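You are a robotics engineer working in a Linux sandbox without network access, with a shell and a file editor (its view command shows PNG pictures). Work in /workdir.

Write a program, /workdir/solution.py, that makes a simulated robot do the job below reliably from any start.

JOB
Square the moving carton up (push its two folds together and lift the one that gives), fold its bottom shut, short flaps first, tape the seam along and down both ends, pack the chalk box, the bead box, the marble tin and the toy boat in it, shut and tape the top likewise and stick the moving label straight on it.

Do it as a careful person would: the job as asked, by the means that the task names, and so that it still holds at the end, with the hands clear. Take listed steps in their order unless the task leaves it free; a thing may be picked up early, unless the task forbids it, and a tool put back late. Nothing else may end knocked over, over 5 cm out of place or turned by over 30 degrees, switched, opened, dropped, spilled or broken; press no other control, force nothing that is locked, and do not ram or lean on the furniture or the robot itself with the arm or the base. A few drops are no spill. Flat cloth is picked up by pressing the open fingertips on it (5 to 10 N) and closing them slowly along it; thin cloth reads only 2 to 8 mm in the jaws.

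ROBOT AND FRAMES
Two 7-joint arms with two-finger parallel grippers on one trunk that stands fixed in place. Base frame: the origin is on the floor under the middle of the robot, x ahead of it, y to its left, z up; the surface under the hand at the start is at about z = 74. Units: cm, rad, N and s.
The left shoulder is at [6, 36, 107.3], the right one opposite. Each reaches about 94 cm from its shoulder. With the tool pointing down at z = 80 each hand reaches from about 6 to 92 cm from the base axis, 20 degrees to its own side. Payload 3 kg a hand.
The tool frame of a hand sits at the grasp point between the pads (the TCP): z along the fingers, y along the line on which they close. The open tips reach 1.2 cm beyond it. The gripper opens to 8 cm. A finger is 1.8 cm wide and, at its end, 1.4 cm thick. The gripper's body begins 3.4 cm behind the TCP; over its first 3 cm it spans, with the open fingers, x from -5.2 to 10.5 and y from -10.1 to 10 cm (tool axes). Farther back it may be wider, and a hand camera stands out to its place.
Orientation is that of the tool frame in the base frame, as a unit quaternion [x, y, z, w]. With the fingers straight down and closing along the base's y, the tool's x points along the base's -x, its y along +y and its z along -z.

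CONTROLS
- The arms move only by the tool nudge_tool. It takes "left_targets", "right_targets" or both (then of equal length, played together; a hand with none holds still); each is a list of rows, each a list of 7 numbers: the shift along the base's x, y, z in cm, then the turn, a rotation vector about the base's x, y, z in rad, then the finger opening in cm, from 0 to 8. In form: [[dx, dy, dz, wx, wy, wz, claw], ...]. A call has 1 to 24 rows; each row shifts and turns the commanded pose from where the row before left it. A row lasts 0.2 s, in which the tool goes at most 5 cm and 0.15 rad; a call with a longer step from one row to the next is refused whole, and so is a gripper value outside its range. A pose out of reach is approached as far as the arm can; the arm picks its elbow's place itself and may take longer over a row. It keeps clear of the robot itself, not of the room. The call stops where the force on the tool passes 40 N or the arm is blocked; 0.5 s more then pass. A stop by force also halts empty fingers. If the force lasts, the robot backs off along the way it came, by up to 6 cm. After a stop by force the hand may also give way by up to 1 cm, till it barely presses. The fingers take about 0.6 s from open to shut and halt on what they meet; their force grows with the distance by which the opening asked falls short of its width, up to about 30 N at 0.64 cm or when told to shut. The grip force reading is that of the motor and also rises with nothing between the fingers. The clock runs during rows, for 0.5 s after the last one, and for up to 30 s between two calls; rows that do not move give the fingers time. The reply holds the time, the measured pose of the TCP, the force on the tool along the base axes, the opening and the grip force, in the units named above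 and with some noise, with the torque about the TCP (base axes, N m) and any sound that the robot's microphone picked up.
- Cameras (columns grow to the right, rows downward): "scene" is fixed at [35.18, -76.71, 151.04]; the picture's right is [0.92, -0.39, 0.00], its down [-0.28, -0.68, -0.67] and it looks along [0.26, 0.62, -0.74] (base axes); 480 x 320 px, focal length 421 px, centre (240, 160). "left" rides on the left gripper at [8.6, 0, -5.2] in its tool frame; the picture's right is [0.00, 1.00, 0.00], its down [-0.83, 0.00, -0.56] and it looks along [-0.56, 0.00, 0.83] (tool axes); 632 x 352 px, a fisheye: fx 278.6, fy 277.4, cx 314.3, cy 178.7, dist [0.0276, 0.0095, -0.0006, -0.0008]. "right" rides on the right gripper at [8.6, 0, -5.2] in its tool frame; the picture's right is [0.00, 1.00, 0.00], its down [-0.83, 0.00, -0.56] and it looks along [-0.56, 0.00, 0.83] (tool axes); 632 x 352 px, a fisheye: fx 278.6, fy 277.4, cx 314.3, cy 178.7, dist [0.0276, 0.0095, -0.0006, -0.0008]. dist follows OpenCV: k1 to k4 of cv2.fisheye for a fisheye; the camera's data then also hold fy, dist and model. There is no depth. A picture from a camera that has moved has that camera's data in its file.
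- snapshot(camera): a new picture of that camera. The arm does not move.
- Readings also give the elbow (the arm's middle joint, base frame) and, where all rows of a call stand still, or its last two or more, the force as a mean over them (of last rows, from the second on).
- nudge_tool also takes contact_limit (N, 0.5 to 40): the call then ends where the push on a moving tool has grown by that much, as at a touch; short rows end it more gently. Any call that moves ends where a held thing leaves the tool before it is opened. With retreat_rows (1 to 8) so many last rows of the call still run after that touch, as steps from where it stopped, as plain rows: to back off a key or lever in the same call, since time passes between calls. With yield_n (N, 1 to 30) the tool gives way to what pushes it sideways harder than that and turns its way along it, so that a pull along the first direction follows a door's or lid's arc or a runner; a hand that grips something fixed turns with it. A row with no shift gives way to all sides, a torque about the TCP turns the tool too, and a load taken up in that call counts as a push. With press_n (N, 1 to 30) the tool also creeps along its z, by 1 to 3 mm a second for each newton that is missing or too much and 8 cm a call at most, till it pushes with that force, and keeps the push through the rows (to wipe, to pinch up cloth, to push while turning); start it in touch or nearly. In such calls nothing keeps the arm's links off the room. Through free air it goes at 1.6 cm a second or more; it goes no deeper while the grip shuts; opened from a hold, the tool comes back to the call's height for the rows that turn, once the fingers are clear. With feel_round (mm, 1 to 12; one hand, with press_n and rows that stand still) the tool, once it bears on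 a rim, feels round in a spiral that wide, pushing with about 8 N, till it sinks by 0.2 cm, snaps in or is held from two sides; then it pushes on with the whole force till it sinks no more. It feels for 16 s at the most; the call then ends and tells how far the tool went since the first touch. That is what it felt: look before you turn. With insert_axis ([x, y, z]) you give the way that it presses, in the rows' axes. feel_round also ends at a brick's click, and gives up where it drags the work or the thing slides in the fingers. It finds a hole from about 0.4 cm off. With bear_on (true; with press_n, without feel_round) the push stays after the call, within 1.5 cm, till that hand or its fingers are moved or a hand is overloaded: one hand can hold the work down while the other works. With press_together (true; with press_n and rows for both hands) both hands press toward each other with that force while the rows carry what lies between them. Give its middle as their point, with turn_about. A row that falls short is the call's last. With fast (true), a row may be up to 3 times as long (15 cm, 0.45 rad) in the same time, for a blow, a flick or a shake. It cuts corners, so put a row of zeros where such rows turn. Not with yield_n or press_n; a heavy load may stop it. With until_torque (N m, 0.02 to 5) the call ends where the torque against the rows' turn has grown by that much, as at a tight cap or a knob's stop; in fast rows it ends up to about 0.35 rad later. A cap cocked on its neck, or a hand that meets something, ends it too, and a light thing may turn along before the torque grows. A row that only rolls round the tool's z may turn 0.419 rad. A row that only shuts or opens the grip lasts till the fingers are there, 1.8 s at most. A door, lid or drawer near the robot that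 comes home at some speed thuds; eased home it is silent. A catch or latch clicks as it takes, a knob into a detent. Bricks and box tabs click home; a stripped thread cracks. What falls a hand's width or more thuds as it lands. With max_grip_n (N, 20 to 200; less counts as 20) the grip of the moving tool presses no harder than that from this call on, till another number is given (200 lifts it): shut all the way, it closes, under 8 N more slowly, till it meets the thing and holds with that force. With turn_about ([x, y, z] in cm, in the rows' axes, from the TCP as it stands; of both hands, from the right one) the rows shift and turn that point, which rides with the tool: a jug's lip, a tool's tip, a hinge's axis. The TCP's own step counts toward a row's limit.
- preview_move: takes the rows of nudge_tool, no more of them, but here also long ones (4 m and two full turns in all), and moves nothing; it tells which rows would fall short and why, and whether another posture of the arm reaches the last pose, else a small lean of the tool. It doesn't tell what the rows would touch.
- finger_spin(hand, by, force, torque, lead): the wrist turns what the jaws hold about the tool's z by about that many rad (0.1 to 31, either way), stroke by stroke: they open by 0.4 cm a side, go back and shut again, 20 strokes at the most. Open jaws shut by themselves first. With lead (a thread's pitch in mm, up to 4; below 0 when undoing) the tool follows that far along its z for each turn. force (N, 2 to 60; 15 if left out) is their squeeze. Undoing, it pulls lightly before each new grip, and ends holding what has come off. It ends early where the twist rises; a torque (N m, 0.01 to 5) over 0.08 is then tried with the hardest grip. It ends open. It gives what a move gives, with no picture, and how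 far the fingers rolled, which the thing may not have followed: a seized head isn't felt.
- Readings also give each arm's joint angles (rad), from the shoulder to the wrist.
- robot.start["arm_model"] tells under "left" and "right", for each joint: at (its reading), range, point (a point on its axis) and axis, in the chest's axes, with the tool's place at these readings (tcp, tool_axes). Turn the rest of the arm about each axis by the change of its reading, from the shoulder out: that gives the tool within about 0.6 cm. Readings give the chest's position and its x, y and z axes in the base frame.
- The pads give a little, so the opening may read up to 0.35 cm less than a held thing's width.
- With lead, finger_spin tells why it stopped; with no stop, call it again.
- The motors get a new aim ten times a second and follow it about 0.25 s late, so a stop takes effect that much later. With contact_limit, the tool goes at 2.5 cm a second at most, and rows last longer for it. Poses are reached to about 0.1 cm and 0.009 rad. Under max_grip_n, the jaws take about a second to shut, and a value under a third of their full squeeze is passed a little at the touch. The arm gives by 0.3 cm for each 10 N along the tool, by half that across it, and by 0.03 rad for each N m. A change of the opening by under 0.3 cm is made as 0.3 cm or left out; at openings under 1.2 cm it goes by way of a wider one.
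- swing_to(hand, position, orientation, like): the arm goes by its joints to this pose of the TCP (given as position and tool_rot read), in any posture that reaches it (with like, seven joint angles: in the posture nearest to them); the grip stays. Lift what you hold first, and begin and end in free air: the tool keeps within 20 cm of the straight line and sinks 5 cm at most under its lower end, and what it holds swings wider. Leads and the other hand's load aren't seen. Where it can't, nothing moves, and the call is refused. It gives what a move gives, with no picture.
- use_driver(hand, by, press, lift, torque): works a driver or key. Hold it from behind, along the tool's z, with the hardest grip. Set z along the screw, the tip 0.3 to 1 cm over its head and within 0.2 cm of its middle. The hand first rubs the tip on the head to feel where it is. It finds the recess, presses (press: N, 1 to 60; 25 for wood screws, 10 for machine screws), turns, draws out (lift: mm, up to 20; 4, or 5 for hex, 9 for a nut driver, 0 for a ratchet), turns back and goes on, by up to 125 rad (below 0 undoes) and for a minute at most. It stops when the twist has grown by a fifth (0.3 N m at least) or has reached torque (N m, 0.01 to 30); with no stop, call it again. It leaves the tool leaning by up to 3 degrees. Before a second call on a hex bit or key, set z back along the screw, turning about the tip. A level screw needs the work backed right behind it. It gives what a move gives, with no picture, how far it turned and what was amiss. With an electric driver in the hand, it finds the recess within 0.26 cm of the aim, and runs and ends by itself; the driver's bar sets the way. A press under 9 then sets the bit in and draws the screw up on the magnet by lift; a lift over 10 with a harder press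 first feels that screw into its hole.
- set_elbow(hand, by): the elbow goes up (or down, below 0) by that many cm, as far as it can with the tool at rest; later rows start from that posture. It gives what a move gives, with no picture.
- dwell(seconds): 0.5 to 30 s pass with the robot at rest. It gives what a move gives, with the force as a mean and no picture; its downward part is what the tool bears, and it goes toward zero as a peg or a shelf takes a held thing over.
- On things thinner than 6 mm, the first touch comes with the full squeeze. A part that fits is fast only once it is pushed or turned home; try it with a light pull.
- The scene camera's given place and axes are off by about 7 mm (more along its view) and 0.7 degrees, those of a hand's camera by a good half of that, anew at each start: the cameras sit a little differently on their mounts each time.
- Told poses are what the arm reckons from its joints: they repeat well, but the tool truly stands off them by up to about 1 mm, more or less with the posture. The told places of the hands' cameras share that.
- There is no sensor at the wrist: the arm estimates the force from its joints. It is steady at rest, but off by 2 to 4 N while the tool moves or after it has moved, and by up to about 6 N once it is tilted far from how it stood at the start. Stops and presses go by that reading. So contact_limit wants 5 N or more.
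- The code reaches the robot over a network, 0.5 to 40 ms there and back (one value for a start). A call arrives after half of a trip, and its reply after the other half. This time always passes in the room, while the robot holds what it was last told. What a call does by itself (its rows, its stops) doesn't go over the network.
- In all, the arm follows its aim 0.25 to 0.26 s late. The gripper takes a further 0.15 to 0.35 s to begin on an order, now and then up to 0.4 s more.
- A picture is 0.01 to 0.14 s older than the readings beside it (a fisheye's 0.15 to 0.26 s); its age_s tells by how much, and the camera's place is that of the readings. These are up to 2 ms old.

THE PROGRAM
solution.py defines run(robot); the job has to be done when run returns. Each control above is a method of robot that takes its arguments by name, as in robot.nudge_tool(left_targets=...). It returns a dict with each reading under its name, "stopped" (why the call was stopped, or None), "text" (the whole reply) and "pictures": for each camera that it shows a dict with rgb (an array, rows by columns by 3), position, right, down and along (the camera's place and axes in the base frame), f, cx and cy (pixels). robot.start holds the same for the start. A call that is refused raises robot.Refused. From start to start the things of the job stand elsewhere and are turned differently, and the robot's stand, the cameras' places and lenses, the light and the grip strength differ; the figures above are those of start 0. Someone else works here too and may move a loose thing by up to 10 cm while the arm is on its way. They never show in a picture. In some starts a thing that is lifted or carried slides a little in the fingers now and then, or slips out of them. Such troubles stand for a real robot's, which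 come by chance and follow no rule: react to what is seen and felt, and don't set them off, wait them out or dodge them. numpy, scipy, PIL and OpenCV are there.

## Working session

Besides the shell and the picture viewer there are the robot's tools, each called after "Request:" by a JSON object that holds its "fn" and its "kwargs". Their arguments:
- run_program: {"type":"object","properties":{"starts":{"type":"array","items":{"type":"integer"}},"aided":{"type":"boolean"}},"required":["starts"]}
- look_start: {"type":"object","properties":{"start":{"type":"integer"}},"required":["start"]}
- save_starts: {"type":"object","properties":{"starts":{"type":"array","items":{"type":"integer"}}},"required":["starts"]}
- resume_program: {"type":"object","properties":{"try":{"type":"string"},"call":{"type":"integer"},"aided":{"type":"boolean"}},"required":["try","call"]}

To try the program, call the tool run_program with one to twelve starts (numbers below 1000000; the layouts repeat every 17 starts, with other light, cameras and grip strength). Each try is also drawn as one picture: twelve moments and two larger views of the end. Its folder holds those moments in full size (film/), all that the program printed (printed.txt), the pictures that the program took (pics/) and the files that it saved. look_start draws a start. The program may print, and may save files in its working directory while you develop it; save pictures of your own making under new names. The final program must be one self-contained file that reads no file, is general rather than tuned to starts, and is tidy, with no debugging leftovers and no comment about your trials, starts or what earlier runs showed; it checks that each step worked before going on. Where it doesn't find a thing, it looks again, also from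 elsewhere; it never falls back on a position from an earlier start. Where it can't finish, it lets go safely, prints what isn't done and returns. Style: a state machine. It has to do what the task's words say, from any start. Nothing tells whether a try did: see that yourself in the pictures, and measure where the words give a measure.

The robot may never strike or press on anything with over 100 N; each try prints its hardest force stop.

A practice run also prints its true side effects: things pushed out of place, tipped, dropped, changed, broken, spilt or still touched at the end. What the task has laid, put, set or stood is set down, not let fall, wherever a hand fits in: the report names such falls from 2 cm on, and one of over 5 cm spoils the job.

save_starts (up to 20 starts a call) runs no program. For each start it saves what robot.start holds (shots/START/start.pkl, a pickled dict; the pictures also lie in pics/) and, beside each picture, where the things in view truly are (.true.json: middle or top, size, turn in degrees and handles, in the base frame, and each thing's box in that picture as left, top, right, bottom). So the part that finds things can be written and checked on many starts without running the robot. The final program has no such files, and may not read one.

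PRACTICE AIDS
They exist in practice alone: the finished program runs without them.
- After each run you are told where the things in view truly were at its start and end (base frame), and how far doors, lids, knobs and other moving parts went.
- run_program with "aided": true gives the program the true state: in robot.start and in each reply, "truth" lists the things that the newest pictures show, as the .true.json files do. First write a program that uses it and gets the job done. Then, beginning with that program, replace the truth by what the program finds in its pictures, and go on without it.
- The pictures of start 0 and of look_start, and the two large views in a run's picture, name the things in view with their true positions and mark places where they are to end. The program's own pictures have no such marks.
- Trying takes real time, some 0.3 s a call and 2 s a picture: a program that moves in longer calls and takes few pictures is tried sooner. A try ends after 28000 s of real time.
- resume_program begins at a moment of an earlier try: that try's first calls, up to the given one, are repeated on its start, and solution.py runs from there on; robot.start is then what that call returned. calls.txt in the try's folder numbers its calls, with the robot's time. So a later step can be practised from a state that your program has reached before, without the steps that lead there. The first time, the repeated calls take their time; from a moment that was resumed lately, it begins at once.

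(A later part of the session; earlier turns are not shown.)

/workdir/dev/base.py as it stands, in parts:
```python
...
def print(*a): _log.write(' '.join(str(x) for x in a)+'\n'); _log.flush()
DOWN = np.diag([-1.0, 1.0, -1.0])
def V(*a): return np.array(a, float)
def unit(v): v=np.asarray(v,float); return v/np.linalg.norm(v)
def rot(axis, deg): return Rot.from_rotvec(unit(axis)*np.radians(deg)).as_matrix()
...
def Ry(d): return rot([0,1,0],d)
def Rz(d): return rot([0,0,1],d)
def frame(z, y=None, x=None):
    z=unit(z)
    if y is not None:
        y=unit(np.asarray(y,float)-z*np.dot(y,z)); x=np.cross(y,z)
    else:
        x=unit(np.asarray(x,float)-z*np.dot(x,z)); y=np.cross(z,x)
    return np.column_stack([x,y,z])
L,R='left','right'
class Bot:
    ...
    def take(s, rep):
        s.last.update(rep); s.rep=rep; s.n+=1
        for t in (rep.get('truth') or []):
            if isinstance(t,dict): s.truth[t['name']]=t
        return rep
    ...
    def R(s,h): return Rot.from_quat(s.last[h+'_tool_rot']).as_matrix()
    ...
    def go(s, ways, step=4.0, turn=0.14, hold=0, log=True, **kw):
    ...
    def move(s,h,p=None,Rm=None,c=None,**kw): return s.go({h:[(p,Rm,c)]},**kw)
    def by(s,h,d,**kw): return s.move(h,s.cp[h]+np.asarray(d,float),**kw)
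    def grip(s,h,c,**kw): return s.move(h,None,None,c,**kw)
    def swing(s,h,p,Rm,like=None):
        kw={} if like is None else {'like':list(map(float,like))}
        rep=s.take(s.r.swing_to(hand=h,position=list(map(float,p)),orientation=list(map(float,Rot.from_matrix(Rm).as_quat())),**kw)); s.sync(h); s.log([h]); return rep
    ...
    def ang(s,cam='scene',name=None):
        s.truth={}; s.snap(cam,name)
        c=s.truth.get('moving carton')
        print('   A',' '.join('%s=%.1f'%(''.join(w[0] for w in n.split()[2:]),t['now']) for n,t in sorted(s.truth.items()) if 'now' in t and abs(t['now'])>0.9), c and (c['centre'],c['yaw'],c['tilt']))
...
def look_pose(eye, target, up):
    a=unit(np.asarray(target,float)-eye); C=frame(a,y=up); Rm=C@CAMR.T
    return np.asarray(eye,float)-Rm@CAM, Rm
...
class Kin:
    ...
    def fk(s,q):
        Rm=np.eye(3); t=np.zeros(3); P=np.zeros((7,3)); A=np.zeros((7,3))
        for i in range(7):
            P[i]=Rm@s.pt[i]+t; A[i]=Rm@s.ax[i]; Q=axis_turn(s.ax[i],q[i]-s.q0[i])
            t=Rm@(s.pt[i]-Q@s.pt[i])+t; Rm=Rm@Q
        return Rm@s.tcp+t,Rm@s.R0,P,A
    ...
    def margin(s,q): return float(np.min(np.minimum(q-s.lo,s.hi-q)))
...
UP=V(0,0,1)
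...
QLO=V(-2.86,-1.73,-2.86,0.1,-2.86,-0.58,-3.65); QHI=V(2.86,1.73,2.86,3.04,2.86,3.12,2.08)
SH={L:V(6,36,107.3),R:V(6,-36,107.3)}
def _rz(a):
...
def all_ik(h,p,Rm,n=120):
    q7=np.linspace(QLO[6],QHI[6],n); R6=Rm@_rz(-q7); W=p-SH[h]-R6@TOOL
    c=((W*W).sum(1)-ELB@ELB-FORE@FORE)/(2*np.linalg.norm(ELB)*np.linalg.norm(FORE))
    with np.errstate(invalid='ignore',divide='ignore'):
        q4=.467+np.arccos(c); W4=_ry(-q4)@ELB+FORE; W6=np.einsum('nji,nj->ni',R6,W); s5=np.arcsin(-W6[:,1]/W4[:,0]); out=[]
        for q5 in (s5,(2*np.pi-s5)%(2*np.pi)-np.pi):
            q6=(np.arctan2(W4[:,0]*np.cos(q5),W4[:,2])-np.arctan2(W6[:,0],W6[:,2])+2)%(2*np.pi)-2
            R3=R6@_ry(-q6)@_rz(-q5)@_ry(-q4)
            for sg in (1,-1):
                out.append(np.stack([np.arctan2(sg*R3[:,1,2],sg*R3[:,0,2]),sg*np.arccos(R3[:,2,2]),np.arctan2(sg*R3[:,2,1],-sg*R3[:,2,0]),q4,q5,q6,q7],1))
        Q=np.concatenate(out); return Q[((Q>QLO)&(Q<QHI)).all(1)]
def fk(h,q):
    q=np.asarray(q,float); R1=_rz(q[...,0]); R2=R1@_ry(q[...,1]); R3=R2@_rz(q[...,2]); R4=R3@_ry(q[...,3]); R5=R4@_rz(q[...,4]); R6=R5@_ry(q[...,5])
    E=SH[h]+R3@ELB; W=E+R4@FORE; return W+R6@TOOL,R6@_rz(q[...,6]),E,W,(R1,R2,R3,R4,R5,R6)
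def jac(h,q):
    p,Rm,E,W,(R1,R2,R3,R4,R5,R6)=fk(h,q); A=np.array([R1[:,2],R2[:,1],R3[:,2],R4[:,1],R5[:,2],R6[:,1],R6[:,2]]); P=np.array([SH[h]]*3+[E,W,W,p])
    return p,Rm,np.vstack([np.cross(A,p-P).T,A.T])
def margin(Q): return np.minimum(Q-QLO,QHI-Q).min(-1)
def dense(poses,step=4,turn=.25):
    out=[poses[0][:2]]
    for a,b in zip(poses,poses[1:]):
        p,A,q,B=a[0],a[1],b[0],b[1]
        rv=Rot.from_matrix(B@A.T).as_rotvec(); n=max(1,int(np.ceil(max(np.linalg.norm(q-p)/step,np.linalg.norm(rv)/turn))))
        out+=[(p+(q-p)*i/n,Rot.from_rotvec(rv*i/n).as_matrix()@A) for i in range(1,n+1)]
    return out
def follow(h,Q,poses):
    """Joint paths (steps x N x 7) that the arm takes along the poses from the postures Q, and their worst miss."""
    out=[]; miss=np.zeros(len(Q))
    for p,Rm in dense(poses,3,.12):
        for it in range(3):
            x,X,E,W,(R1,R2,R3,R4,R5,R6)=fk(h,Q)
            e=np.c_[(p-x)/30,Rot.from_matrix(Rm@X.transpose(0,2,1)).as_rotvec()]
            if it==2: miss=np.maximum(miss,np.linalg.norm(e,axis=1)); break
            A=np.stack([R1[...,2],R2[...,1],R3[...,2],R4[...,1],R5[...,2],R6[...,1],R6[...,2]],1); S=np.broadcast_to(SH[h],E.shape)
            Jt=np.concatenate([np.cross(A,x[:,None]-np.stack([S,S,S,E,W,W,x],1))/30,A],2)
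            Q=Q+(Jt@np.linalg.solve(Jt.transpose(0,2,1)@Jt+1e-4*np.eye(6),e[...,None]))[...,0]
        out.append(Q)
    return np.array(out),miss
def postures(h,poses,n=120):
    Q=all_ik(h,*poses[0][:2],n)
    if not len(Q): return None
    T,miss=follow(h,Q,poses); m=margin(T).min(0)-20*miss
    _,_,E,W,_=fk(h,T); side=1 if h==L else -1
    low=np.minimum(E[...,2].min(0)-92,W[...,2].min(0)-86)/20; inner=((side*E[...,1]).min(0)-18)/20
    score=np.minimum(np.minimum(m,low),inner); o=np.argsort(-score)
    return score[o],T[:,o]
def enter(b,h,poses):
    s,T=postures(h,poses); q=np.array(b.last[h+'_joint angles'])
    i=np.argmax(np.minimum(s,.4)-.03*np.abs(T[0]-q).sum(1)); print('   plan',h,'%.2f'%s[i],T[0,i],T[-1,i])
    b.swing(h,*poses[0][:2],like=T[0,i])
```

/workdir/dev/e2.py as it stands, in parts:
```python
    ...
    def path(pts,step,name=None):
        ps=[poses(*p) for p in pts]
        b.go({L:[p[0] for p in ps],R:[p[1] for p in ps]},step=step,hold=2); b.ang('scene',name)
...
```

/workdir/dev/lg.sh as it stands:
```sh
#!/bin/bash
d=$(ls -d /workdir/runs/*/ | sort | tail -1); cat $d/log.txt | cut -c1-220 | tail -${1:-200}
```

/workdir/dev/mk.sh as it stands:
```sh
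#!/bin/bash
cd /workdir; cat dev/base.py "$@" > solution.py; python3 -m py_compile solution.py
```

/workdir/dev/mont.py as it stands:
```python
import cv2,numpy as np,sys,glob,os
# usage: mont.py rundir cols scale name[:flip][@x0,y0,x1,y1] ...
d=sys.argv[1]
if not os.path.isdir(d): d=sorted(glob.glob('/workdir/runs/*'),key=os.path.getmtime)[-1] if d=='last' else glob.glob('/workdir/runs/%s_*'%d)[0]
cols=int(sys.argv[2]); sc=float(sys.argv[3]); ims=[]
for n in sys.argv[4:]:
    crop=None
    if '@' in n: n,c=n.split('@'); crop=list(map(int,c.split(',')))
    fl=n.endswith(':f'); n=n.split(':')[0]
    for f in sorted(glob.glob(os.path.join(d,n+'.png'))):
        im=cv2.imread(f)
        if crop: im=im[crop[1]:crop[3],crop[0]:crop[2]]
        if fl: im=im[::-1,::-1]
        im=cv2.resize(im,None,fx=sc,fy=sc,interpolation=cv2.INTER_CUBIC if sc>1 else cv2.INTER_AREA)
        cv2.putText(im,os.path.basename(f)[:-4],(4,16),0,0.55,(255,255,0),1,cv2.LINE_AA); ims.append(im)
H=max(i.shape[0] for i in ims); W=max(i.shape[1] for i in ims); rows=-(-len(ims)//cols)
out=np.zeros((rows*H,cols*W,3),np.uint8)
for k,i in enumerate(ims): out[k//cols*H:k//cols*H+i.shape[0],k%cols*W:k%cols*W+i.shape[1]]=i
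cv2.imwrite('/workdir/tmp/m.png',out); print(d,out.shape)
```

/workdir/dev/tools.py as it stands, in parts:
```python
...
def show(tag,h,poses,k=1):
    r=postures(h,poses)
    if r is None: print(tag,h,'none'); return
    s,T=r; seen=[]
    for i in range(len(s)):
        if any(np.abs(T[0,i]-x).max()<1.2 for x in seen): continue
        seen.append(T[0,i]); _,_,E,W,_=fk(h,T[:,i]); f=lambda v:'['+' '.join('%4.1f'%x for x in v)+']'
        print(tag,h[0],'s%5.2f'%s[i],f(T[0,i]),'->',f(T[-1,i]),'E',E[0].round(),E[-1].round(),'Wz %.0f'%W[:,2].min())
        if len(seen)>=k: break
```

View /workdir/tmp/m.png

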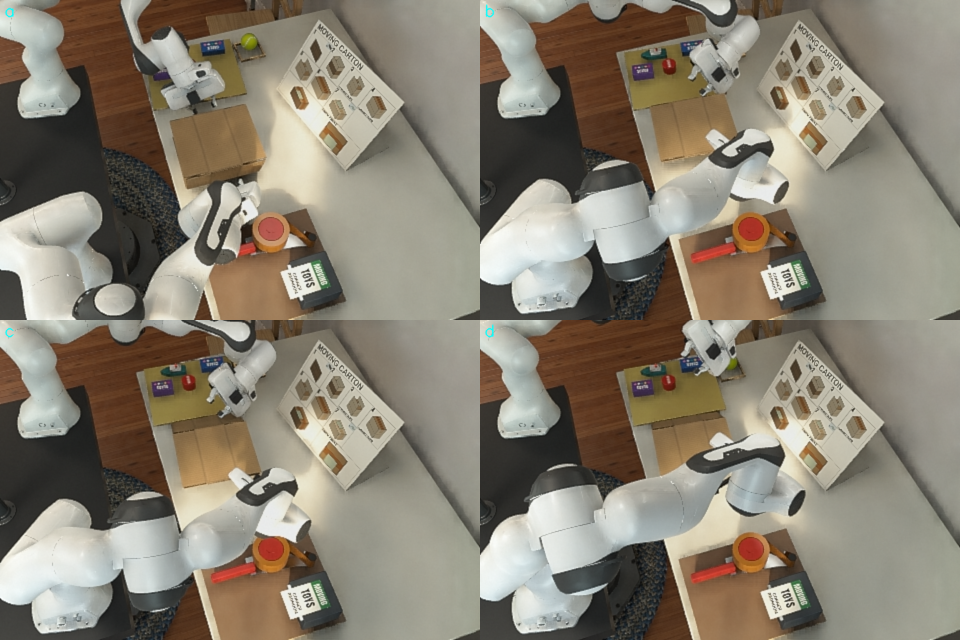

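```bash
cd /workdir; cat > tmp/t.py <<'E'
import sys; sys.path.insert(0,'/workdir/dev')
from tools import *
for gam in (20,35):
 for yaw in (0,30):
  for xn in (42,50,60):
    for h,sg in ((L,1),(R,-1)):
      best=None
      for flip in (0,180):
        R0=Ry(gam)@Rz(sg*yaw)@frame(V(1,0,0),y=V(0,0,1))@Rz(flip)
        y=0
        ps=[(V(xn-6,y,93),R0),(V(xn+1.5,y,89),R0),(V(xn+5,y,98),Ry(25)@R0),(V(xn+10,y,102),Ry(55)@R0),(V(xn+14,y,99),Ry(95-gam/2)@R0)]
        r=postures(h,ps)
        if r is not None and (best is None or r[0][0]>best[0]): best=(r[0][0],flip,ps)
      if best: show('g%d y%d x%d f%d'%(gam,yaw,xn,best[1]),h,best[2])
E
python3 tmp/t.py
```

```text
g20 y0 x42 f0 l s 0.40 [ 0.1  0.2 -1.3  2.6  1.9  1.3 -1.0] -> [ 0.3  0.8 -1.2  1.7  0.5  1.4  0.6] E [ 16.  29. 137.] [ 32.  37. 127.] Wz 103
g20 y0 x42 f180 r s 0.39 [-0.2  0.4  1.4  2.6 -1.9  1.4  1.0] -> [-0.4  0.9  1.3  1.7 -0.7  1.4 -0.5] E [ 20. -31. 136.] [ 33. -38. 125.] Wz 103
g20 y0 x50 f0 l s 0.51 [ 0.1  0.3 -1.0  2.5  2.0  1.2 -1.0] -> [ 0.1  0.9 -1.1  1.3  0.6  1.5  0.7] E [ 19.  30. 136.] [ 35.  33. 123.] Wz 103
g20 y0 x50 f180 r s 0.51 [ 0.1  0.2  0.9  2.5 -2.0  1.1  1.0] -> [-0.1  0.9  1.0  1.3 -0.5  1.5 -0.8] E [ 18. -29. 137.] [ 34. -32. 124.] Wz 103
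g20 y0 x60 f0 l s-1.47 [-1.4  0.4  0.7  2.3  2.0  0.7 -1.1] -> [-0.4  1.2 -0.1  0.4 -0.1  1.8  1.1] E [ 13.  20. 134.] [ 35.  22. 112.] Wz 104
g20 y0 x60 f180 r s-1.47 [ 1.3  0.3 -0.5  2.3 -2.0  0.8  1.1] -> [ 0.4  1.2  0.1  0.4  0.0  1.8 -1.1] E [ 15. -21. 135.] [ 35. -22. 112.] Wz 104
g20 y30 x42 f0 l s 0.42 [-0.1  0.9 -1.3  2.3  1.7  2.2 -1.0] -> [ 0.0  1.2 -1.4  1.2  1.2  2.1  0.5] E [ 32.  26. 125.] [ 36.  29. 118.] Wz 102
g20 y30 x42 f180 r s 0.41 [ 0.0  1.1  1.4  2.3 -1.8  2.3  0.9] -> [-0.0  1.3  1.6  1.2 -1.3  2.2 -0.4] E [ 35. -28. 120.] [ 37. -29. 115.] Wz 102
g20 y30 x50 f0 l s 0.08 [ 0.1  1.2 -1.4  2.3  2.1  2.3 -0.7] -> [-0.3  1.4 -1.5  0.6  1.6  2.3  0.8] E [ 37.  31. 117.] [ 34.  20. 114.] Wz 101
g20 y30 x50 f180 r s 0.08 [-0.1  1.2  1.4  2.3 -2.0  2.3  0.7] -> [ 0.3  1.3  1.5  0.6 -1.5  2.3 -0.8] E [ 36. -31. 119.] [ 34. -20. 114.] Wz 101
g20 y30 x60 f180 l s-9.20 [-2.0  1.0  1.2  2.1  0.7  0.6 -3.6] -> [-0.5  1.6  0.4 -0.3 -0.1  2.3 -1.9] E [  2.   7. 123.] [35. 22. 99.] Wz 100
g20 y30 x60 f180 r s-4.95 [ 2.1  1.2 -1.3  2.2 -0.2  0.5  0.1] -> [ 0.7  1.1 -0.3  0.6 -0.1  2.0 -1.2] E [ -2.  -6. 115.] [ 32. -18. 115.] Wz 98
g35 y0 x42 f0 l s 0.41 [ 0.5  0.3 -1.6  2.6  1.7  1.1 -0.9] -> [ 0.3  0.9 -1.2  1.5  0.6  1.5  0.6] E [ 17.  33. 138.] [ 34.  37. 124.] Wz 106
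g35 y0 x42 f180 r s 0.41 [-0.5  0.5  1.6  2.6 -1.8  1.2  0.8] -> [-0.3  1.0  1.3  1.5 -0.7  1.6 -0.5] E [ 22. -36. 136.] [ 35. -38. 122.] Wz 106
g35 y0 x50 f0 l s 0.55 [ 0.3  0.2 -1.2  2.5  1.8  0.9 -0.8] -> [ 0.1  1.0 -1.1  1.1  0.6  1.7  0.7] E [ 18.  31. 137.] [ 36.  31. 120.] Wz 106
g35 y0 x50 f180 r s 0.55 [-0.1  0.2  1.0  2.5 -1.8  0.8  0.8] -> [-0.0  1.0  1.0  1.1 -0.5  1.7 -0.8] E [ 16. -30. 138.] [ 35. -30. 121.] Wz 106
g35 y0 x60 f0 l s-4.38 [ 0.6  1.3 -1.5  2.4  2.4  1.6 -0.3] -> [ 0.1  1.4 -1.7  0.9  1.3  2.0  0.7] E [ 36.  47. 115.] [ 37.  30. 114.] Wz 102
g35 y0 x60 f180 r s-4.39 [-0.6  1.3  1.5  2.4 -2.4  1.5  0.3] -> [-0.1  1.4  1.6  0.9 -1.2  2.0 -0.7] E [ 36. -47. 116.] [ 37. -30. 114.] Wz 103
g35 y30 x42 f0 l s 0.41 [-0.0  0.6 -1.3  2.3  1.4  1.8 -0.8] -> [-0.1  1.1 -1.2  1.1  0.9  2.1  0.6] E [ 26.  28. 132.] [ 35.  26. 120.] Wz 106
g35 y30 x42 f180 r s 0.37 [ 0.1  0.4  1.1  2.3 -1.3  1.6  0.7] -> [ 0.1  1.0  1.0  1.1 -0.8  2.1 -0.7] E [ 22. -26. 134.] [ 34. -25. 121.] Wz 106
g35 y30 x50 f0 l s-1.06 [-0.3  0.4 -0.8  2.2  1.4  1.4 -0.6] -> [-0.4  1.1 -0.7  0.7  0.8  2.1  0.9] E [ 21.  25. 134.] [ 33.  19. 116.] Wz 105
g35 y30 x50 f180 r s-1.05 [ 0.1  0.5  1.1  2.2 -1.5  1.6  0.6] -> [ 0.3  1.2  0.9  0.6 -0.9  2.2 -0.9] E [ 25. -27. 132.] [ 33. -19. 116.] Wz 105
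g35 y30 x60 f0 l s-9.66 [ 0.1  0.9 -1.2  2.0  1.8  1.8 -0.5] -> [-0.4  1.3 -0.8  0.5  1.2  2.3  1.0] E [ 33.  32. 125.] [ 32.  17. 110.] Wz 104
g35 y30 x60 f180 r s-12.55 [ 2.1  1.5 -1.4  2.1  0.6  0.7 -0.7] -> [ 1.0  1.0 -0.9  1.0  0.4  1.9 -1.5] E [ -4.  -5. 109.] [ 28. -15. 120.] Wz 97
```

```bash
cd /workdir; cat > dev/e1.py <<'E'
def run(robot):
    b=Bot(robot); b.showq=True
    o=V(53.3,-6.8,74); e1,e2,up=Rz(-92).T; th=np.radians(71.4)
    w=np.cos(th)*e1+np.sin(th)*up
    crease=o+.35*up+15*w+.175*up-5.05*e2
    b.go({L:[(b.cp[L]+V(0,6,20),),(V(55,35,105),DOWN)],R:[(b.cp[R]+V(0,-6,14),)]})
    b.swing(L,*look_pose(V(58,32,92),V(55,-8,87),UP))
    gam=12
    R0=rot(e1,-gam)@frame(e2,y=-up)
    def hand(c,a,back=0,cl=0):
        Rm=rot(e1,-a)@R0; return c-(5.6+back)*Rm[:,2],Rm,cl
    end=V(57,-4,74)-7.6*e2
    seq=[hand(crease+12*up,0,8,5),hand(crease,0,6,5),hand(crease,0,0,5)]
    lift=[hand(crease+4*up,10),hand(crease*.7+end*.3+12*up,30),hand(end+24*up,60),hand(end+21*up,85),hand(end+17.9*up,85),hand(end+17.5*up,78)]
    enter(b,R,seq+lift)
    b.go({R:seq[1:]},step=2); b.ang(L,'a')
    b.grip(R,0); b.ang(L,'b')
    for i,p in enumerate(lift): b.go({R:[p]},step=2,turn=.1,hold=2); b.ang(L,'c%d'%i)
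    b.grip(R,4); b.ang(L,'d')
    b.by(R,V(0,0,8)); b.ang('scene','e')
E
dev/mk.sh dev/e1.py
```

```text
(no output)
```

Request:
{"fn": "resume_program", "kwargs": {"try": "018_start5", "call": 38, "aided": true}}

```text
start 5: the program ran to its end; ended at 141 s after 23 calls; force stops 0; side effects: none; picture: runs/022_start5/film.png
truly, at the start (base frame, cm): moving carton middle [53.4, -5.2, 74.2], turned -92.0 degrees; chalk box middle [66.5, 39.9, 76.4], turned 172.0 degrees; moving carton inside top [48.9, -5.1, 81.8], turned -92.0 degrees; bead box middle [44.7, 33.2, 76.8], turned 172.0 degrees; marble tin middle [54.9, 32.6, 76.8], turned 85.0 degrees; toy boat middle [51.0, 41.6, 77.0], turned 171.0 degrees; moving label middle [63.4, -58.9, 82.6], turned -91.0 degrees; moving carton back top flap middle [61.8, -20.5, 75.1], turned to 0.0 degrees (shut 90.0, open 0.0); moving carton back wall middle [52.9, -20.2, 75.1], turned to 178.0 degrees (shut 90.0, open 0.0); red tape gun middle [56.6, -42.5, 78.0], turned -1.0 degrees; moving carton back bottom flap middle [44.0, -20.0, 75.1], turned to 0.0 degrees (shut 90.0, open 0.0); moving carton front top flap middle [62.2, -5.5, 74.2], turned to 0.0 degrees (shut 90.0, open 0.0); small yellow play board middle [56.1, 31.1, 74.5], turned 85.0 degrees; moving carton left top flap middle [62.0, -2.0, 74.8], turned to 0.0 degrees (shut 90.0, open 0.0); moving carton left wall middle [53.5, -1.7, 74.8], turned to 2.0 degrees (shut 90.0, open 0.0); small brown play board middle [56.6, -51.0, 74.5], turned -91.0 degrees
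truly, at the end (base frame, cm): moving carton middle [35.4, 2.0, 86.2], turned -92.0 degrees; chalk box middle [66.5, 39.9, 76.4], turned 172.0 degrees; moving carton inside top [42.9, 1.7, 90.9], turned -92.0 degrees; marble tin middle [54.9, 32.6, 76.8], turned 85.0 degrees; toy boat middle [51.0, 41.6, 77.0], turned 171.0 degrees; moving label middle [63.4, -58.9, 82.6], turned -91.0 degrees; moving carton back bottom flap middle [49.4, -3.7, 95.5], turned to -1.5 degrees (shut 90.0, open 0.0); moving carton right bottom flap middle [41.8, -12.0, 94.9], turned to -0.0 degrees (shut 90.0, open 0.0); moving carton back wall middle [49.6, -3.7, 86.7], turned to 110.4 degrees (shut 90.0, open 0.0); moving carton front bottom flap middle [35.1, 2.0, 95.1], turned to 0.1 degrees (shut 90.0, open 0.0); moving carton left bottom flap middle [42.7, 10.3, 94.9], turned to 0.0 degrees (shut 90.0, open 0.0); moving carton left wall middle [43.0, 10.3, 86.4], turned to 69.6 degrees (shut 90.0, open 0.0); moving carton right wall middle [42.1, -12.1, 86.4], turned to 69.6 degrees (shut 90.0, open 0.0); small yellow play board middle [56.1, 31.1, 74.5], turned 85.0 degrees; moving carton left top flap middle [43.2, 10.3, 78.0], turned to 0.0 degrees (shut 90.0, open 0.0); moving carton back top flap middle [49.9, -3.7, 77.8], turned to 0.6 degrees (shut 90.0, open 0.0)
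truly, parts that move: moving carton back top flap turns from 90 (shut) to 0 (open) degrees: 0 at the start, 0 to 0.6 on the way, 0.6 at the end; moving carton back wall turns from 90 (shut) to 0 (open) degrees: 178 at the start, 108.6 to 178 on the way, 110.4 at the end; moving carton back bottom flap turns from 90 (shut) to 0 (open) degrees: 0 at the start, -6.4 to 0.5 on the way, -1.5 at the end; moving carton front top flap turns from 90 (shut) to 0 (open) degrees: 0 at the start, 0 to 2.5 on the way, 1.3 at the end; moving carton left top flap turns from 90 (shut) to 0 (open) degrees: 0 at the start, 0 to 0 on the way, 0 at the end; moving carton left wall turns from 90 (shut) to 0 (open) degrees: 2 at the start, 2 to 71.4 on the way, 69.6 at the end; moving carton right top flap turns from 90 (shut) to 0 (open) degrees: -0 at the start, -0 to -0 on the way, -0 at the end; moving carton right bottom flap turns from 90 (shut) to 0 (open) degrees: -0 at the start, -0 to -0 on the way, -0 at the end
```

```bash
cd /workdir; dev/lg.sh;  python3 dev/mont.py last 3 .7 a:f b:f 'c?:f' d:f
```

```text
#1 L[55.0 35.1 105.0] e[-0.0 0.1 -0.0] F[0.5 0.5 1.2] o5.0 q[-1.3 -0.4 1.2 2.3 0.5 1.1 -0.3] R[52.6 -30.1 100.8] e[-0.1 -0.0 -0.0] F[-0.6 2.2 -0.3] o5.0 q[0.2 -0.2 -0.1 2.4 0.1 0.9 1.6]
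#2 L[57.3 22.5 95.1] e[0.0 0.0 0.0] F[0.9 2.5 -0.2] o5.0 q[-1.3 0.9 1.4 2.3 -0.1 0.7 -1.6]
   plan right 0.06 [ 1.13 -0.52 -0.01  2.97 -1.76  1.15  0.88] [ 1.12  0.12 -0.49  2.21  0.08  0.83 -0.95]
#3 R[34.8 -10.9 103.6] e[0.0 0.0 0.0] F[-0.2 2.9 0.1] o5.0 q[1.1 -0.5 0.0 3.0 -1.8 1.1 0.9]
#4 R[42.7 -11.2 89.9] e[0.1 -0.0 0.0] F[-0.3 2.7 1.1] o5.0 q[1.0 0.1 -0.0 2.8 -2.1 1.2 1.4]
   A bw=108.6 lw=71.4 ([53.3, -6.8, 74.2], -92.0, 0)
#6 R[42.7 -11.3 90.0] e[0.1 -0.0 0.1] F[-1.1 2.1 3.2] o0.4 q[1.0 0.1 -0.0 2.8 -2.1 1.2 1.4]
   A bbf=-6.4 bw=109.0 ftf=2.3 lw=71.0 ([52.9, -6.8, 74.4], -92.0, 2)
#8 R[43.0 -11.2 94.9] e[0.1 0.0 0.0] F[0.2 3.0 0.3] o0.3 q[0.9 -0.1 -0.1 2.8 -2.1 0.9 1.1]
   A bbf=-4.5 bw=110.0 ftf=2.5 lw=70.0 ([49.1, -6.3, 77.5], -92.0, 17)
#10 R[44.5 -8.9 100.1] e[0.1 0.0 0.0] F[0.4 3.2 1.9] o0.3 q[0.8 -0.2 -0.2 2.7 -1.6 0.5 0.5]
   A bbf=-2.4 bw=110.7 ftf=2.0 lw=69.3 ([43.7, -3.7, 81.9], -92.0, 39)
#12 R[47.8 -3.7 103.3] e[0.1 -0.0 0.0] F[0.0 1.4 -1.2] o0.3 q[1.0 -0.1 -0.3 2.4 -0.4 0.7 -0.6]
   A bbf=-2.0 bw=110.4 ftf=1.3 lw=69.6 ([37.9, 1.8, 88.3], -92.0, 70)
#14 R[50.1 -3.7 100.6] e[0.1 0.1 0.0] F[0.0 3.1 2.3] o0.3 q[1.0 0.1 -0.4 2.1 0.1 1.0 -1.0]
   A bbf=-2.6 bw=110.4 ftf=1.3 lw=69.6 ([35.0, 2.0, 90.8], -92.0, 94)
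#16 R[50.2 -3.8 97.5] e[0.2 -0.0 0.0] F[0.7 2.0 -1.0] o0.3 q[1.0 0.2 -0.4 2.1 0.2 1.0 -1.0]
   A bbf=-2.6 bw=110.4 ftf=1.3 lw=69.6 ([35.0, 2.0, 87.8], -92.0, 94)
#18 R[49.5 -3.7 97.3] e[0.1 -0.0 0.2] F[0.5 0.6 4.1] o0.3 q[1.1 0.1 -0.4 2.2 0.1 0.8 -0.9]
   A bw=110.4 ftf=1.3 lw=69.6 ([35.2, 2.0, 86.8], -92.0, 91)
#20 R[49.5 -3.8 97.3] e[0.1 -0.0 0.2] F[1.1 1.7 -0.3] o4.0 q[1.1 0.1 -0.4 2.2 0.1 0.8 -0.9]
   A bbf=-1.5 bw=110.4 ftf=1.3 lw=69.6 ([35.4, 2.0, 86.2], -92.0, 88)
#22 R[49.5 -3.8 105.0] e[0.1 -0.0 -0.0] F[1.0 2.1 0.3] o4.0 q[1.1 0.0 -0.4 2.1 -0.0 1.0 -0.9]
   A bbf=-1.5 bw=110.4 ftf=1.3 lw=69.6 rw=69.6 ([35.4, 2.0, 86.2], -92.0, 88)
/workdir/runs/022_start5 (738, 1326, 3)
```

View /workdir/tmp/m.png

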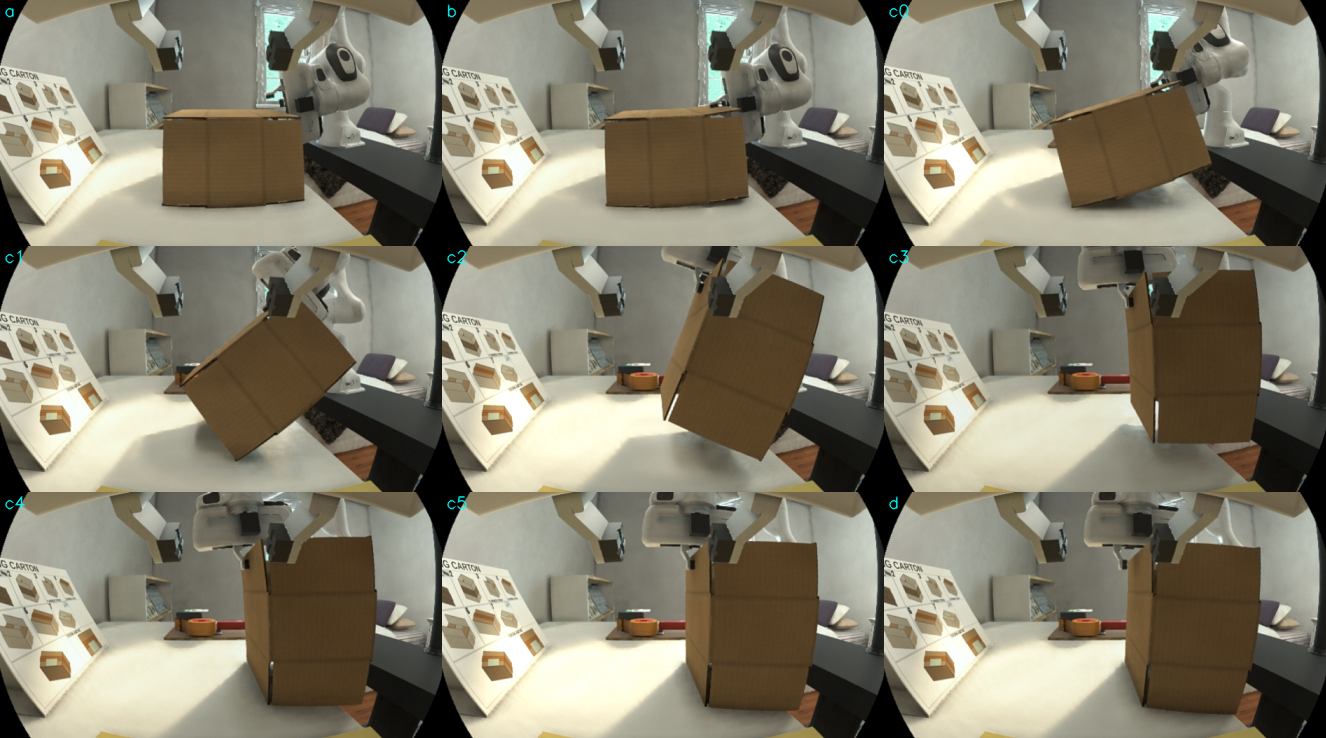

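```bash
cd /workdir; cat > dev/e1.py <<'E'
def run(robot):
    b=Bot(robot); b.showq=True
    o=V(53.3,-6.8,74); e1,e2,up=Rz(-92).T; th=np.radians(71.4)
    w=np.cos(th)*e1+np.sin(th)*up
    crease=o+.35*up+15*w+.175*up-5.05*e2-6*e1
    b.go({L:[(b.cp[L]+V(0,6,20),)],R:[(b.cp[R]+V(0,-6,14),),(V(55,-38,105),DOWN)]})
    gam=10
    R0=rot(e1,-gam)@frame(e2,y=up)
    def hand(c,a,back=0,cl=0,yaw=0):
        Rm=Rz(yaw)@rot(e1,-a)@R0; return c-(5.8+back)*Rm[:,2],Rm,cl
    A=unit([-1,1,0]); B=unit([1,1,0]); C=V(56,-5,91.5)
    end=C+7.675*B+6*A
    seq=[hand(crease+12*up,0,5,5),hand(crease,0,5,5),hand(crease,0,0,5)]
    lift=[hand(crease+4*up,10),hand(crease*.7+end*.3+9*up,30),hand(end+6*up,60,yaw=15),hand(end+3*up,82,yaw=47),hand(end+.1*up,80,yaw=47)]
    enter(b,L,seq+lift)
    b.go({L:seq[1:]},step=2); b.grip(L,0)
    b.go({L:lift},step=3,turn=.12,hold=2); b.ang('scene','a')
    P=C-7.675*B+.9*B+(5-6)*A+5.8*up; RR=frame(-up,x=-A)
    enter(b,R,[(P+10*up,RR),(P,RR),(C-7.675*B-6*A+5.8*rot(A,-75)@up,rot(A,-75)@RR)])
    b.move(R,P,RR,5); b.ang('scene','b'); b.grip(R,0); b.ang('scene','c')
    print(b.R(L))
E
dev/mk.sh dev/e1.py
```

```text
(no output)
```

Request:
{"fn": "resume_program", "kwargs": {"try": "018_start5", "call": 38, "aided": true}}

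```text
start 5: the program ran to its end; ended at 141 s after 11 calls; force stops 0; side effects: carton back bottom is still touched; carton front bottom is still touched; picture: runs/023_start5/film.png
truly, at the start (base frame, cm): moving carton middle [53.4, -5.2, 74.2], turned -92.0 degrees; chalk box middle [66.5, 39.9, 76.4], turned 172.0 degrees; moving carton inside top [48.9, -5.1, 81.8], turned -92.0 degrees; bead box middle [44.7, 33.2, 76.8], turned 172.0 degrees; marble tin middle [54.9, 32.6, 76.8], turned 85.0 degrees; toy boat middle [51.0, 41.6, 77.0], turned 171.0 degrees; moving label middle [63.4, -58.9, 82.6], turned -91.0 degrees; moving carton back top flap middle [61.8, -20.5, 75.1], turned to 0.0 degrees (shut 90.0, open 0.0); moving carton back wall middle [52.9, -20.2, 75.1], turned to 178.0 degrees (shut 90.0, open 0.0); red tape gun middle [56.6, -42.5, 78.0], turned -1.0 degrees; moving carton back bottom flap middle [44.0, -20.0, 75.1], turned to 0.0 degrees (shut 90.0, open 0.0); moving carton front top flap middle [62.2, -5.5, 74.2], turned to 0.0 degrees (shut 90.0, open 0.0); small yellow play board middle [56.1, 31.1, 74.5], turned 85.0 degrees; moving carton left top flap middle [62.0, -2.0, 74.8], turned to 0.0 degrees (shut 90.0, open 0.0); moving carton left wall middle [53.5, -1.7, 74.8], turned to 2.0 degrees (shut 90.0, open 0.0); small brown play board middle [56.6, -51.0, 74.5], turned -91.0 degrees
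truly, at the end (base frame, cm): moving carton middle [47.8, -6.6, 87.0], turned -45.0 degrees; moving carton inside top [53.1, -1.1, 91.4], turned -45.0 degrees; bead box middle [44.7, 33.2, 76.8], turned 172.0 degrees; marble tin middle [54.9, 32.6, 76.8], turned 85.0 degrees; toy boat middle [51.0, 41.6, 77.0], turned 171.0 degrees; moving label middle [63.4, -58.9, 82.6], turned -91.0 degrees; moving carton back bottom flap middle [61.2, 0.8, 95.9], turned to 0.5 degrees (shut 90.0, open 0.0); moving carton front bottom flap middle [47.7, -6.4, 95.8], turned to -0.1 degrees (shut 90.0, open 0.0); moving carton right bottom flap middle [62.3, -10.7, 95.8], turned to -0.0 degrees (shut 90.0, open 0.0); moving carton left bottom flap middle [46.5, 5.1, 95.1], turned to 0.0 degrees (shut 90.0, open 0.0); moving carton back wall middle [61.3, 0.6, 87.0], turned to 107.8 degrees (shut 90.0, open 0.0); moving carton right wall middle [62.5, -10.9, 87.3], turned to 72.2 degrees (shut 90.0, open 0.0); moving carton left wall middle [46.7, 4.9, 86.6], turned to 72.2 degrees (shut 90.0, open 0.0); moving carton front top flap middle [48.0, -6.8, 78.1], turned to 0.9 degrees (shut 90.0, open 0.0); moving carton back top flap middle [61.5, 0.4, 78.1], turned to 0.0 degrees (shut 90.0, open 0.0); moving carton right top flap middle [62.6, -11.1, 78.8], turned to -0.0 degrees (shut 90.0, open 0.0)
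truly, parts that move: moving carton back top flap turns from 90 (shut) to 0 (open) degrees: 0 at the start, 0 to 0 on the way, 0 at the end; moving carton back wall turns from 90 (shut) to 0 (open) degrees: 178 at the start, 107.4 to 178 on the way, 107.8 at the end; moving carton back bottom flap turns from 90 (shut) to 0 (open) degrees: 0 at the start, -6 to 1.6 on the way, 0.5 at the end; moving carton front top flap turns from 90 (shut) to 0 (open) degrees: 0 at the start, 0 to 1.7 on the way, 0.9 at the end; moving carton left top flap turns from 90 (shut) to 0 (open) degrees: 0 at the start, 0 to 0 on the way, 0 at the end; moving carton left wall turns from 90 (shut) to 0 (open) degrees: 2 at the start, 2 to 72.6 on the way, 72.2 at the end; moving carton right top flap turns from 90 (shut) to 0 (open) degrees: -0 at the start, -0 to -0 on the way, -0 at the end; moving carton right bottom flap turns from 90 (shut) to 0 (open) degrees: -0 at the start, -0 to -0 on the way, -0 at the end
```

```bash
cd /workdir; dev/lg.sh;  python3 dev/mont.py last 3 1 a b c
```

```text
#1 L[53.7 15.0 95.9] e[0.0 0.0 -0.0] F[1.3 1.7 1.9] o5.0 q[-0.9 0.1 1.2 2.4 0.4 0.6 -1.6] R[55.0 -38.1 105.0] e[0.0 -0.1 0.0] F[0.3 1.8 -0.5] o5.0 q[0.2 -0.1 -0.3 2.3 -0.0 1.0 -0.0]
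   plan left 0.42 [ 0.35  0.52 -1.64  2.55  2.01  1.65 -0.81] [ 0.62  0.88 -1.41  1.92  0.94  1.23 -0.34]
#2 L[37.6 -5.0 102.7] e[0.0 0.0 0.0] F[0.9 2.6 2.8] o5.0 q[2.7 1.3 -1.6 2.6 -0.7 0.1 0.5]
#3 L[42.5 -5.2 89.7] e[-0.1 -0.0 -0.1] F[0.7 3.3 3.8] o5.0 q[2.1 0.7 -1.0 2.3 -1.7 0.8 1.3]
#4 L[42.6 -5.2 89.7] e[0.0 -0.0 -0.0] F[1.9 3.3 4.6] o0.3 q[2.1 0.7 -1.0 2.3 -1.7 0.8 1.3]
#5 L[57.2 4.7 97.4] e[0.0 0.0 -0.0] F[1.9 1.3 2.5] o0.3 q[2.6 -0.7 -1.9 1.9 -0.7 1.1 0.2]
   A bw=107.4 ftf=1.4 lw=72.6 ([47.7, -6.7, 87.0], -45.0, 90)
   plan right 0.00 [ 2.19 -0.96 -1.33  2.07 -0.93  1.47 -1.19] [ 1.58 -1.72 -1.94  2.53 -2.83  0.28 -0.66]
#7 R[51.9 -10.5 107.3] e[0.0 0.0 0.0] F[0.4 1.8 1.1] o5.0 q[2.2 -0.9 -1.3 2.1 -0.9 1.4 -1.2]
#8 R[51.9 -10.5 97.3] e[-0.0 -0.0 -0.0] F[0.9 0.8 1.8] o5.0 q[2.2 -0.9 -1.5 2.2 -1.0 1.2 -1.2]
   A bw=107.4 ftf=1.3 lw=72.6 rw=72.6 ([47.7, -6.7, 87.0], -45.0, 90)
#10 R[51.9 -10.6 97.3] e[-0.1 -0.1 -0.0] F[0.4 1.6 1.3] o0.3 q[2.2 -0.9 -1.5 2.2 -1.0 1.2 -1.2]
   A bw=107.8 lw=72.2 rw=72.2 ([47.8, -6.6, 87.0], -45.0, 90)
[[-0.71  0.7  -0.  ]
 [ 0.7   0.71  0.  ]
 [ 0.   -0.   -1.  ]]
/workdir/runs/023_start5 (320, 1440, 3)
```

View /workdir/tmp/m.png

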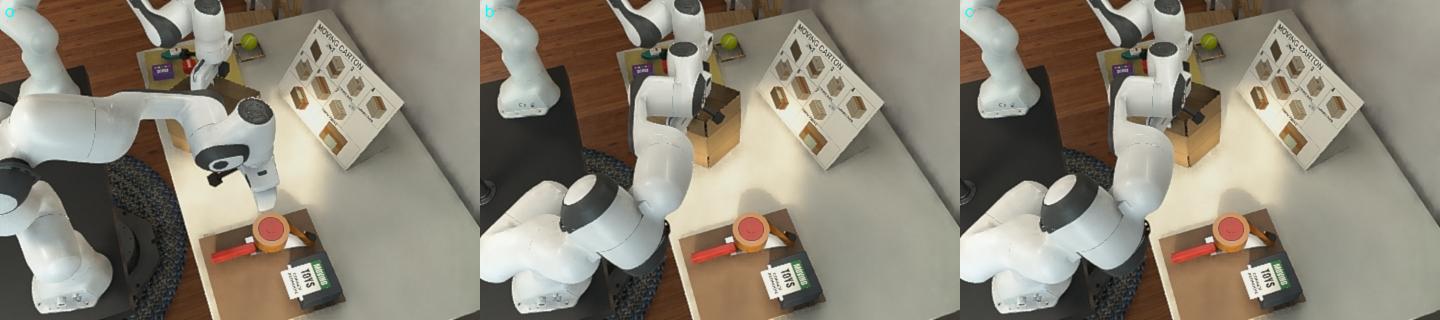

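```bash
cd /workdir; python3 - <<'E'
s=open('dev/base.py').read()
s=s.replace("SH={L:V(6,36,107.3),R:V(6,-36,107.3)}","SH=V(6,-36,107.3); MIR={L:V(1,-1,1),R:V(1,1,1)}\ndef mirror(h,p,Rm): m=MIR[h]; return p*m,Rm*np.outer(m,m)")
s=s.replace("    q7=np.linspace(QLO[6],QHI[6],n); R6","    p,Rm=mirror(h,p,Rm); q7=np.linspace(QLO[6],QHI[6],n); R6")
s=s.replace("def fk(h,q):","def fk(q):").replace("SH[h]","SH")
a=s.index("def jac("); z=s.index("def margin(Q)"); s=s[:a]+s[z:]
s=s.replace("    for p,Rm in dense(poses,3,.12):\n","    for p,Rm in dense(poses,3,.12):\n        p,Rm=mirror(h,p,Rm)\n").replace("fk(h,Q)","fk(Q)").replace("fk(h,T)","fk(T)").replace("side=1 if h==L else -1","side=-1")
open('dev/base.py','w').write(s)
s=open('dev/tools.py').read(); s=s.replace("fk(h,T[:,i])","fk(T[:,i])"); open('dev/tools.py','w').write(s)
import sys; sys.path.insert(0,'/workdir/dev')
from tools import *
print(mirror(L,*fk(V(0.098,-0.035,0.131,2.161,0.005,1.018,0.223))[:2]))
print(mirror(L,*fk(V(2.6,-0.7,-1.9,1.9,-0.7,1.1,0.2))[:2]))
E
cat > dev/e1.py <<'E'
def run(robot):
    b=Bot(robot); b.claw={L:0,R:0}
    A=unit([-1,1,0]); B=unit([1,1,0])
    b.go({L:[(b.cp[L]-.4*UP,)],R:[(b.cp[R]-.4*UP,)]},step=.3,hold=2); b.ang()
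    pl,pr=b.cp[L].copy(),b.cp[R].copy(); t0=np.radians(72.2)
    def shear(th):
        t=np.radians(th); return pl-15*(np.cos(t)-np.cos(t0))*A+15.35*(np.sin(t)-np.sin(t0))*B
    # the left hand goes along +A: the hands part
    def meas(tag):
        b.grip(L,8,log=False); b.by(L,8*UP,log=False); b.take(robot.dwell(seconds=3)); print(tag); b.ang()
    def regrip():
        w=b.truth['moving carton left wall']['now'] if 'moving carton left wall' in b.truth else 180-b.truth['moving carton back wall']['now']
        b.move(L,shear(w)+8*UP,log=False); b.move(L,shear(w),log=False); b.grip(L,0,log=False); return w
    w=72
    for top in (130,145,158):
        b.go({L:[(shear(t),) for t in np.arange(w,top+1,4)]},step=2,hold=2); b.ang()
        b.go({L:[(shear(t),) for t in np.arange(top,88,-4)]},step=2,hold=2); b.ang()
        meas(top); w=regrip()
E
dev/mk.sh dev/e1.py
```

```text
(array([ 57.48,  23.95, 105.2 ]), array([[-1.,  0., -0.],
       [ 0.,  1.,  0.],
       [ 0.,  0., -1.]]))
(array([58.25,  4.7 , 97.51]), array([[-0.71,  0.7 , -0.03],
       [ 0.7 ,  0.71, -0.03],
       [-0.  , -0.04, -1.  ]]))
```

Request:
{"fn": "resume_program", "kwargs": {"try": "023_start5", "call": 49, "aided": true}}

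```text
start 5: the program ran to its end; ended at 196 s after 35 calls; force stops 0; side effects: carton back bottom is still touched; carton front bottom is still touched; picture: runs/024_start5/film.png
truly, at the start (base frame, cm): moving carton middle [53.4, -5.2, 74.2], turned -92.0 degrees; chalk box middle [66.5, 39.9, 76.4], turned 172.0 degrees; moving carton inside top [48.9, -5.1, 81.8], turned -92.0 degrees; bead box middle [44.7, 33.2, 76.8], turned 172.0 degrees; marble tin middle [54.9, 32.6, 76.8], turned 85.0 degrees; toy boat middle [51.0, 41.6, 77.0], turned 171.0 degrees; moving label middle [63.4, -58.9, 82.6], turned -91.0 degrees; moving carton back top flap middle [61.8, -20.5, 75.1], turned to 0.0 degrees (shut 90.0, open 0.0); moving carton back wall middle [52.9, -20.2, 75.1], turned to 178.0 degrees (shut 90.0, open 0.0); red tape gun middle [56.6, -42.5, 78.0], turned -1.0 degrees; moving carton back bottom flap middle [44.0, -20.0, 75.1], turned to 0.0 degrees (shut 90.0, open 0.0); moving carton front top flap middle [62.2, -5.5, 74.2], turned to 0.0 degrees (shut 90.0, open 0.0); small yellow play board middle [56.1, 31.1, 74.5], turned 85.0 degrees; moving carton left top flap middle [62.0, -2.0, 74.8], turned to 0.0 degrees (shut 90.0, open 0.0); moving carton left wall middle [53.5, -1.7, 74.8], turned to 2.0 degrees (shut 90.0, open 0.0); small brown play board middle [56.6, -51.0, 74.5], turned -91.0 degrees
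truly, at the end (base frame, cm): moving carton middle [47.6, -6.3, 86.7], turned -45.0 degrees; chalk box middle [66.5, 39.9, 76.4], turned 172.0 degrees; moving carton inside top [53.0, -0.8, 91.1], turned -45.0 degrees; bead box middle [44.7, 33.2, 76.8], turned 172.0 degrees; toy boat middle [51.0, 41.6, 77.0], turned 171.0 degrees; moving label middle [63.4, -58.9, 82.6], turned -91.0 degrees; moving carton back bottom flap middle [58.8, 4.2, 95.5], turned to 0.4 degrees (shut 90.0, open 0.0); moving carton front bottom flap middle [47.6, -6.3, 95.6], turned to -0.0 degrees (shut 90.0, open 0.0); moving carton right bottom flap middle [61.1, -8.9, 95.2], turned to -0.0 degrees (shut 90.0, open 0.0); moving carton left bottom flap middle [45.3, 6.8, 95.2], turned to 0.0 degrees (shut 90.0, open 0.0); moving carton back wall middle [58.8, 4.2, 86.6], turned to 92.4 degrees (shut 90.0, open 0.0); moving carton right wall middle [61.1, -8.9, 86.7], turned to 87.6 degrees (shut 90.0, open 0.0); moving carton left wall middle [45.2, 6.8, 86.7], turned to 87.6 degrees (shut 90.0, open 0.0); moving carton front top flap middle [47.5, -6.3, 77.8], turned to -0.1 degrees (shut 90.0, open 0.0); moving carton back top flap middle [58.7, 4.2, 77.8], turned to 0.4 degrees (shut 90.0, open 0.0); moving carton right top flap middle [61.1, -8.9, 78.2], turned to -0.0 degrees (shut 90.0, open 0.0)
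truly, parts that move: moving carton back top flap turns from 90 (shut) to 0 (open) degrees: 0 at the start, -2.2 to 1.7 on the way, 0.4 at the end; moving carton back wall turns from 90 (shut) to 0 (open) degrees: 178 at the start, 45 to 178 on the way, 92.4 at the end; moving carton back bottom flap turns from 90 (shut) to 0 (open) degrees: 0 at the start, -6 to 1.6 on the way, 0.4 at the end; moving carton front top flap turns from 90 (shut) to 0 (open) degrees: 0 at the start, -0.9 to 1.7 on the way, -0.1 at the end; moving carton left top flap turns from 90 (shut) to 0 (open) degrees: 0 at the start, 0 to 0 on the way, 0 at the end; moving carton left wall turns from 90 (shut) to 0 (open) degrees: 2 at the start, 2 to 135 on the way, 87.6 at the end; moving carton right top flap turns from 90 (shut) to 0 (open) degrees: -0 at the start, -0 to -0 on the way, -0 at the end; moving carton right bottom flap turns from 90 (shut) to 0 (open) degrees: -0 at the start, -0 to -0 on the way, -0 at the end
```

```bash
cd /workdir; dev/lg.sh
```

```text
#1 L[57.3 4.6 97.3] e[0.1 -0.1 0.3] F[5.0 1.5 6.7] o0.3 R[51.9 -10.6 97.1] e[0.1 -0.0 0.3] F[1.2 -1.0 7.5] o0.3
   A bw=108.3 lw=71.8 rw=71.8 ([47.8, -6.6, 86.9], -44.0, 90)
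#3 L[45.8 12.6 97.2] e[0.1 -0.1 0.2] F[5.5 -0.3 7.2] o0.3
   A btf=-2.2 bw=53.2 lw=126.8 rw=126.8 ([47.8, -6.4, 86.8], -44.0, 89)
#5 L[54.5 8.5 97.2] e[-0.0 -0.0 0.2] F[-0.7 5.3 5.9] o0.3
   A btf=1.7 bw=90.1 lw=89.9 rw=89.9 ([47.6, -6.4, 86.7], -45.0, 90)
130
   A btf=1.3 bw=93.5 lw=86.5 rw=86.5 ([47.7, -6.3, 86.7], -45.0, 90)
#14 L[42.0 12.6 97.0] e[0.1 -0.1 0.1] F[7.9 -2.5 2.0] o0.4
   A bw=45.0 lw=135.0 ([47.2, -6.5, 86.7], -41.0, 90)
#16 L[54.7 8.3 97.0] e[-0.0 0.0 0.0] F[2.2 3.5 2.1] o0.3
   A bw=92.1 lw=87.9 rw=87.9 ([47.6, -6.4, 86.7], -45.0, 90)
145
   A bw=92.6 lw=87.4 rw=87.4 ([47.7, -6.3, 86.7], -45.0, 90)
#25 L[38.8 11.5 97.1] e[0.3 -0.3 0.1] F[12.1 -8.5 1.9] o0.7
   A bbf=-1.2 bw=45.0 fbf=-1.0 lw=135.0 ([46.6, -6.6, 86.8], -33.0, 90)
#27 L[54.5 8.5 96.9] e[-0.0 0.0 -0.0] F[1.0 3.1 1.1] o0.3
   A bw=91.5 lw=88.5 rw=88.5 ([47.6, -6.3, 86.7], -45.0, 90)
158
   A bw=91.7 lw=88.3 rw=88.3 ([47.6, -6.2, 86.7], -45.0, 90)
```

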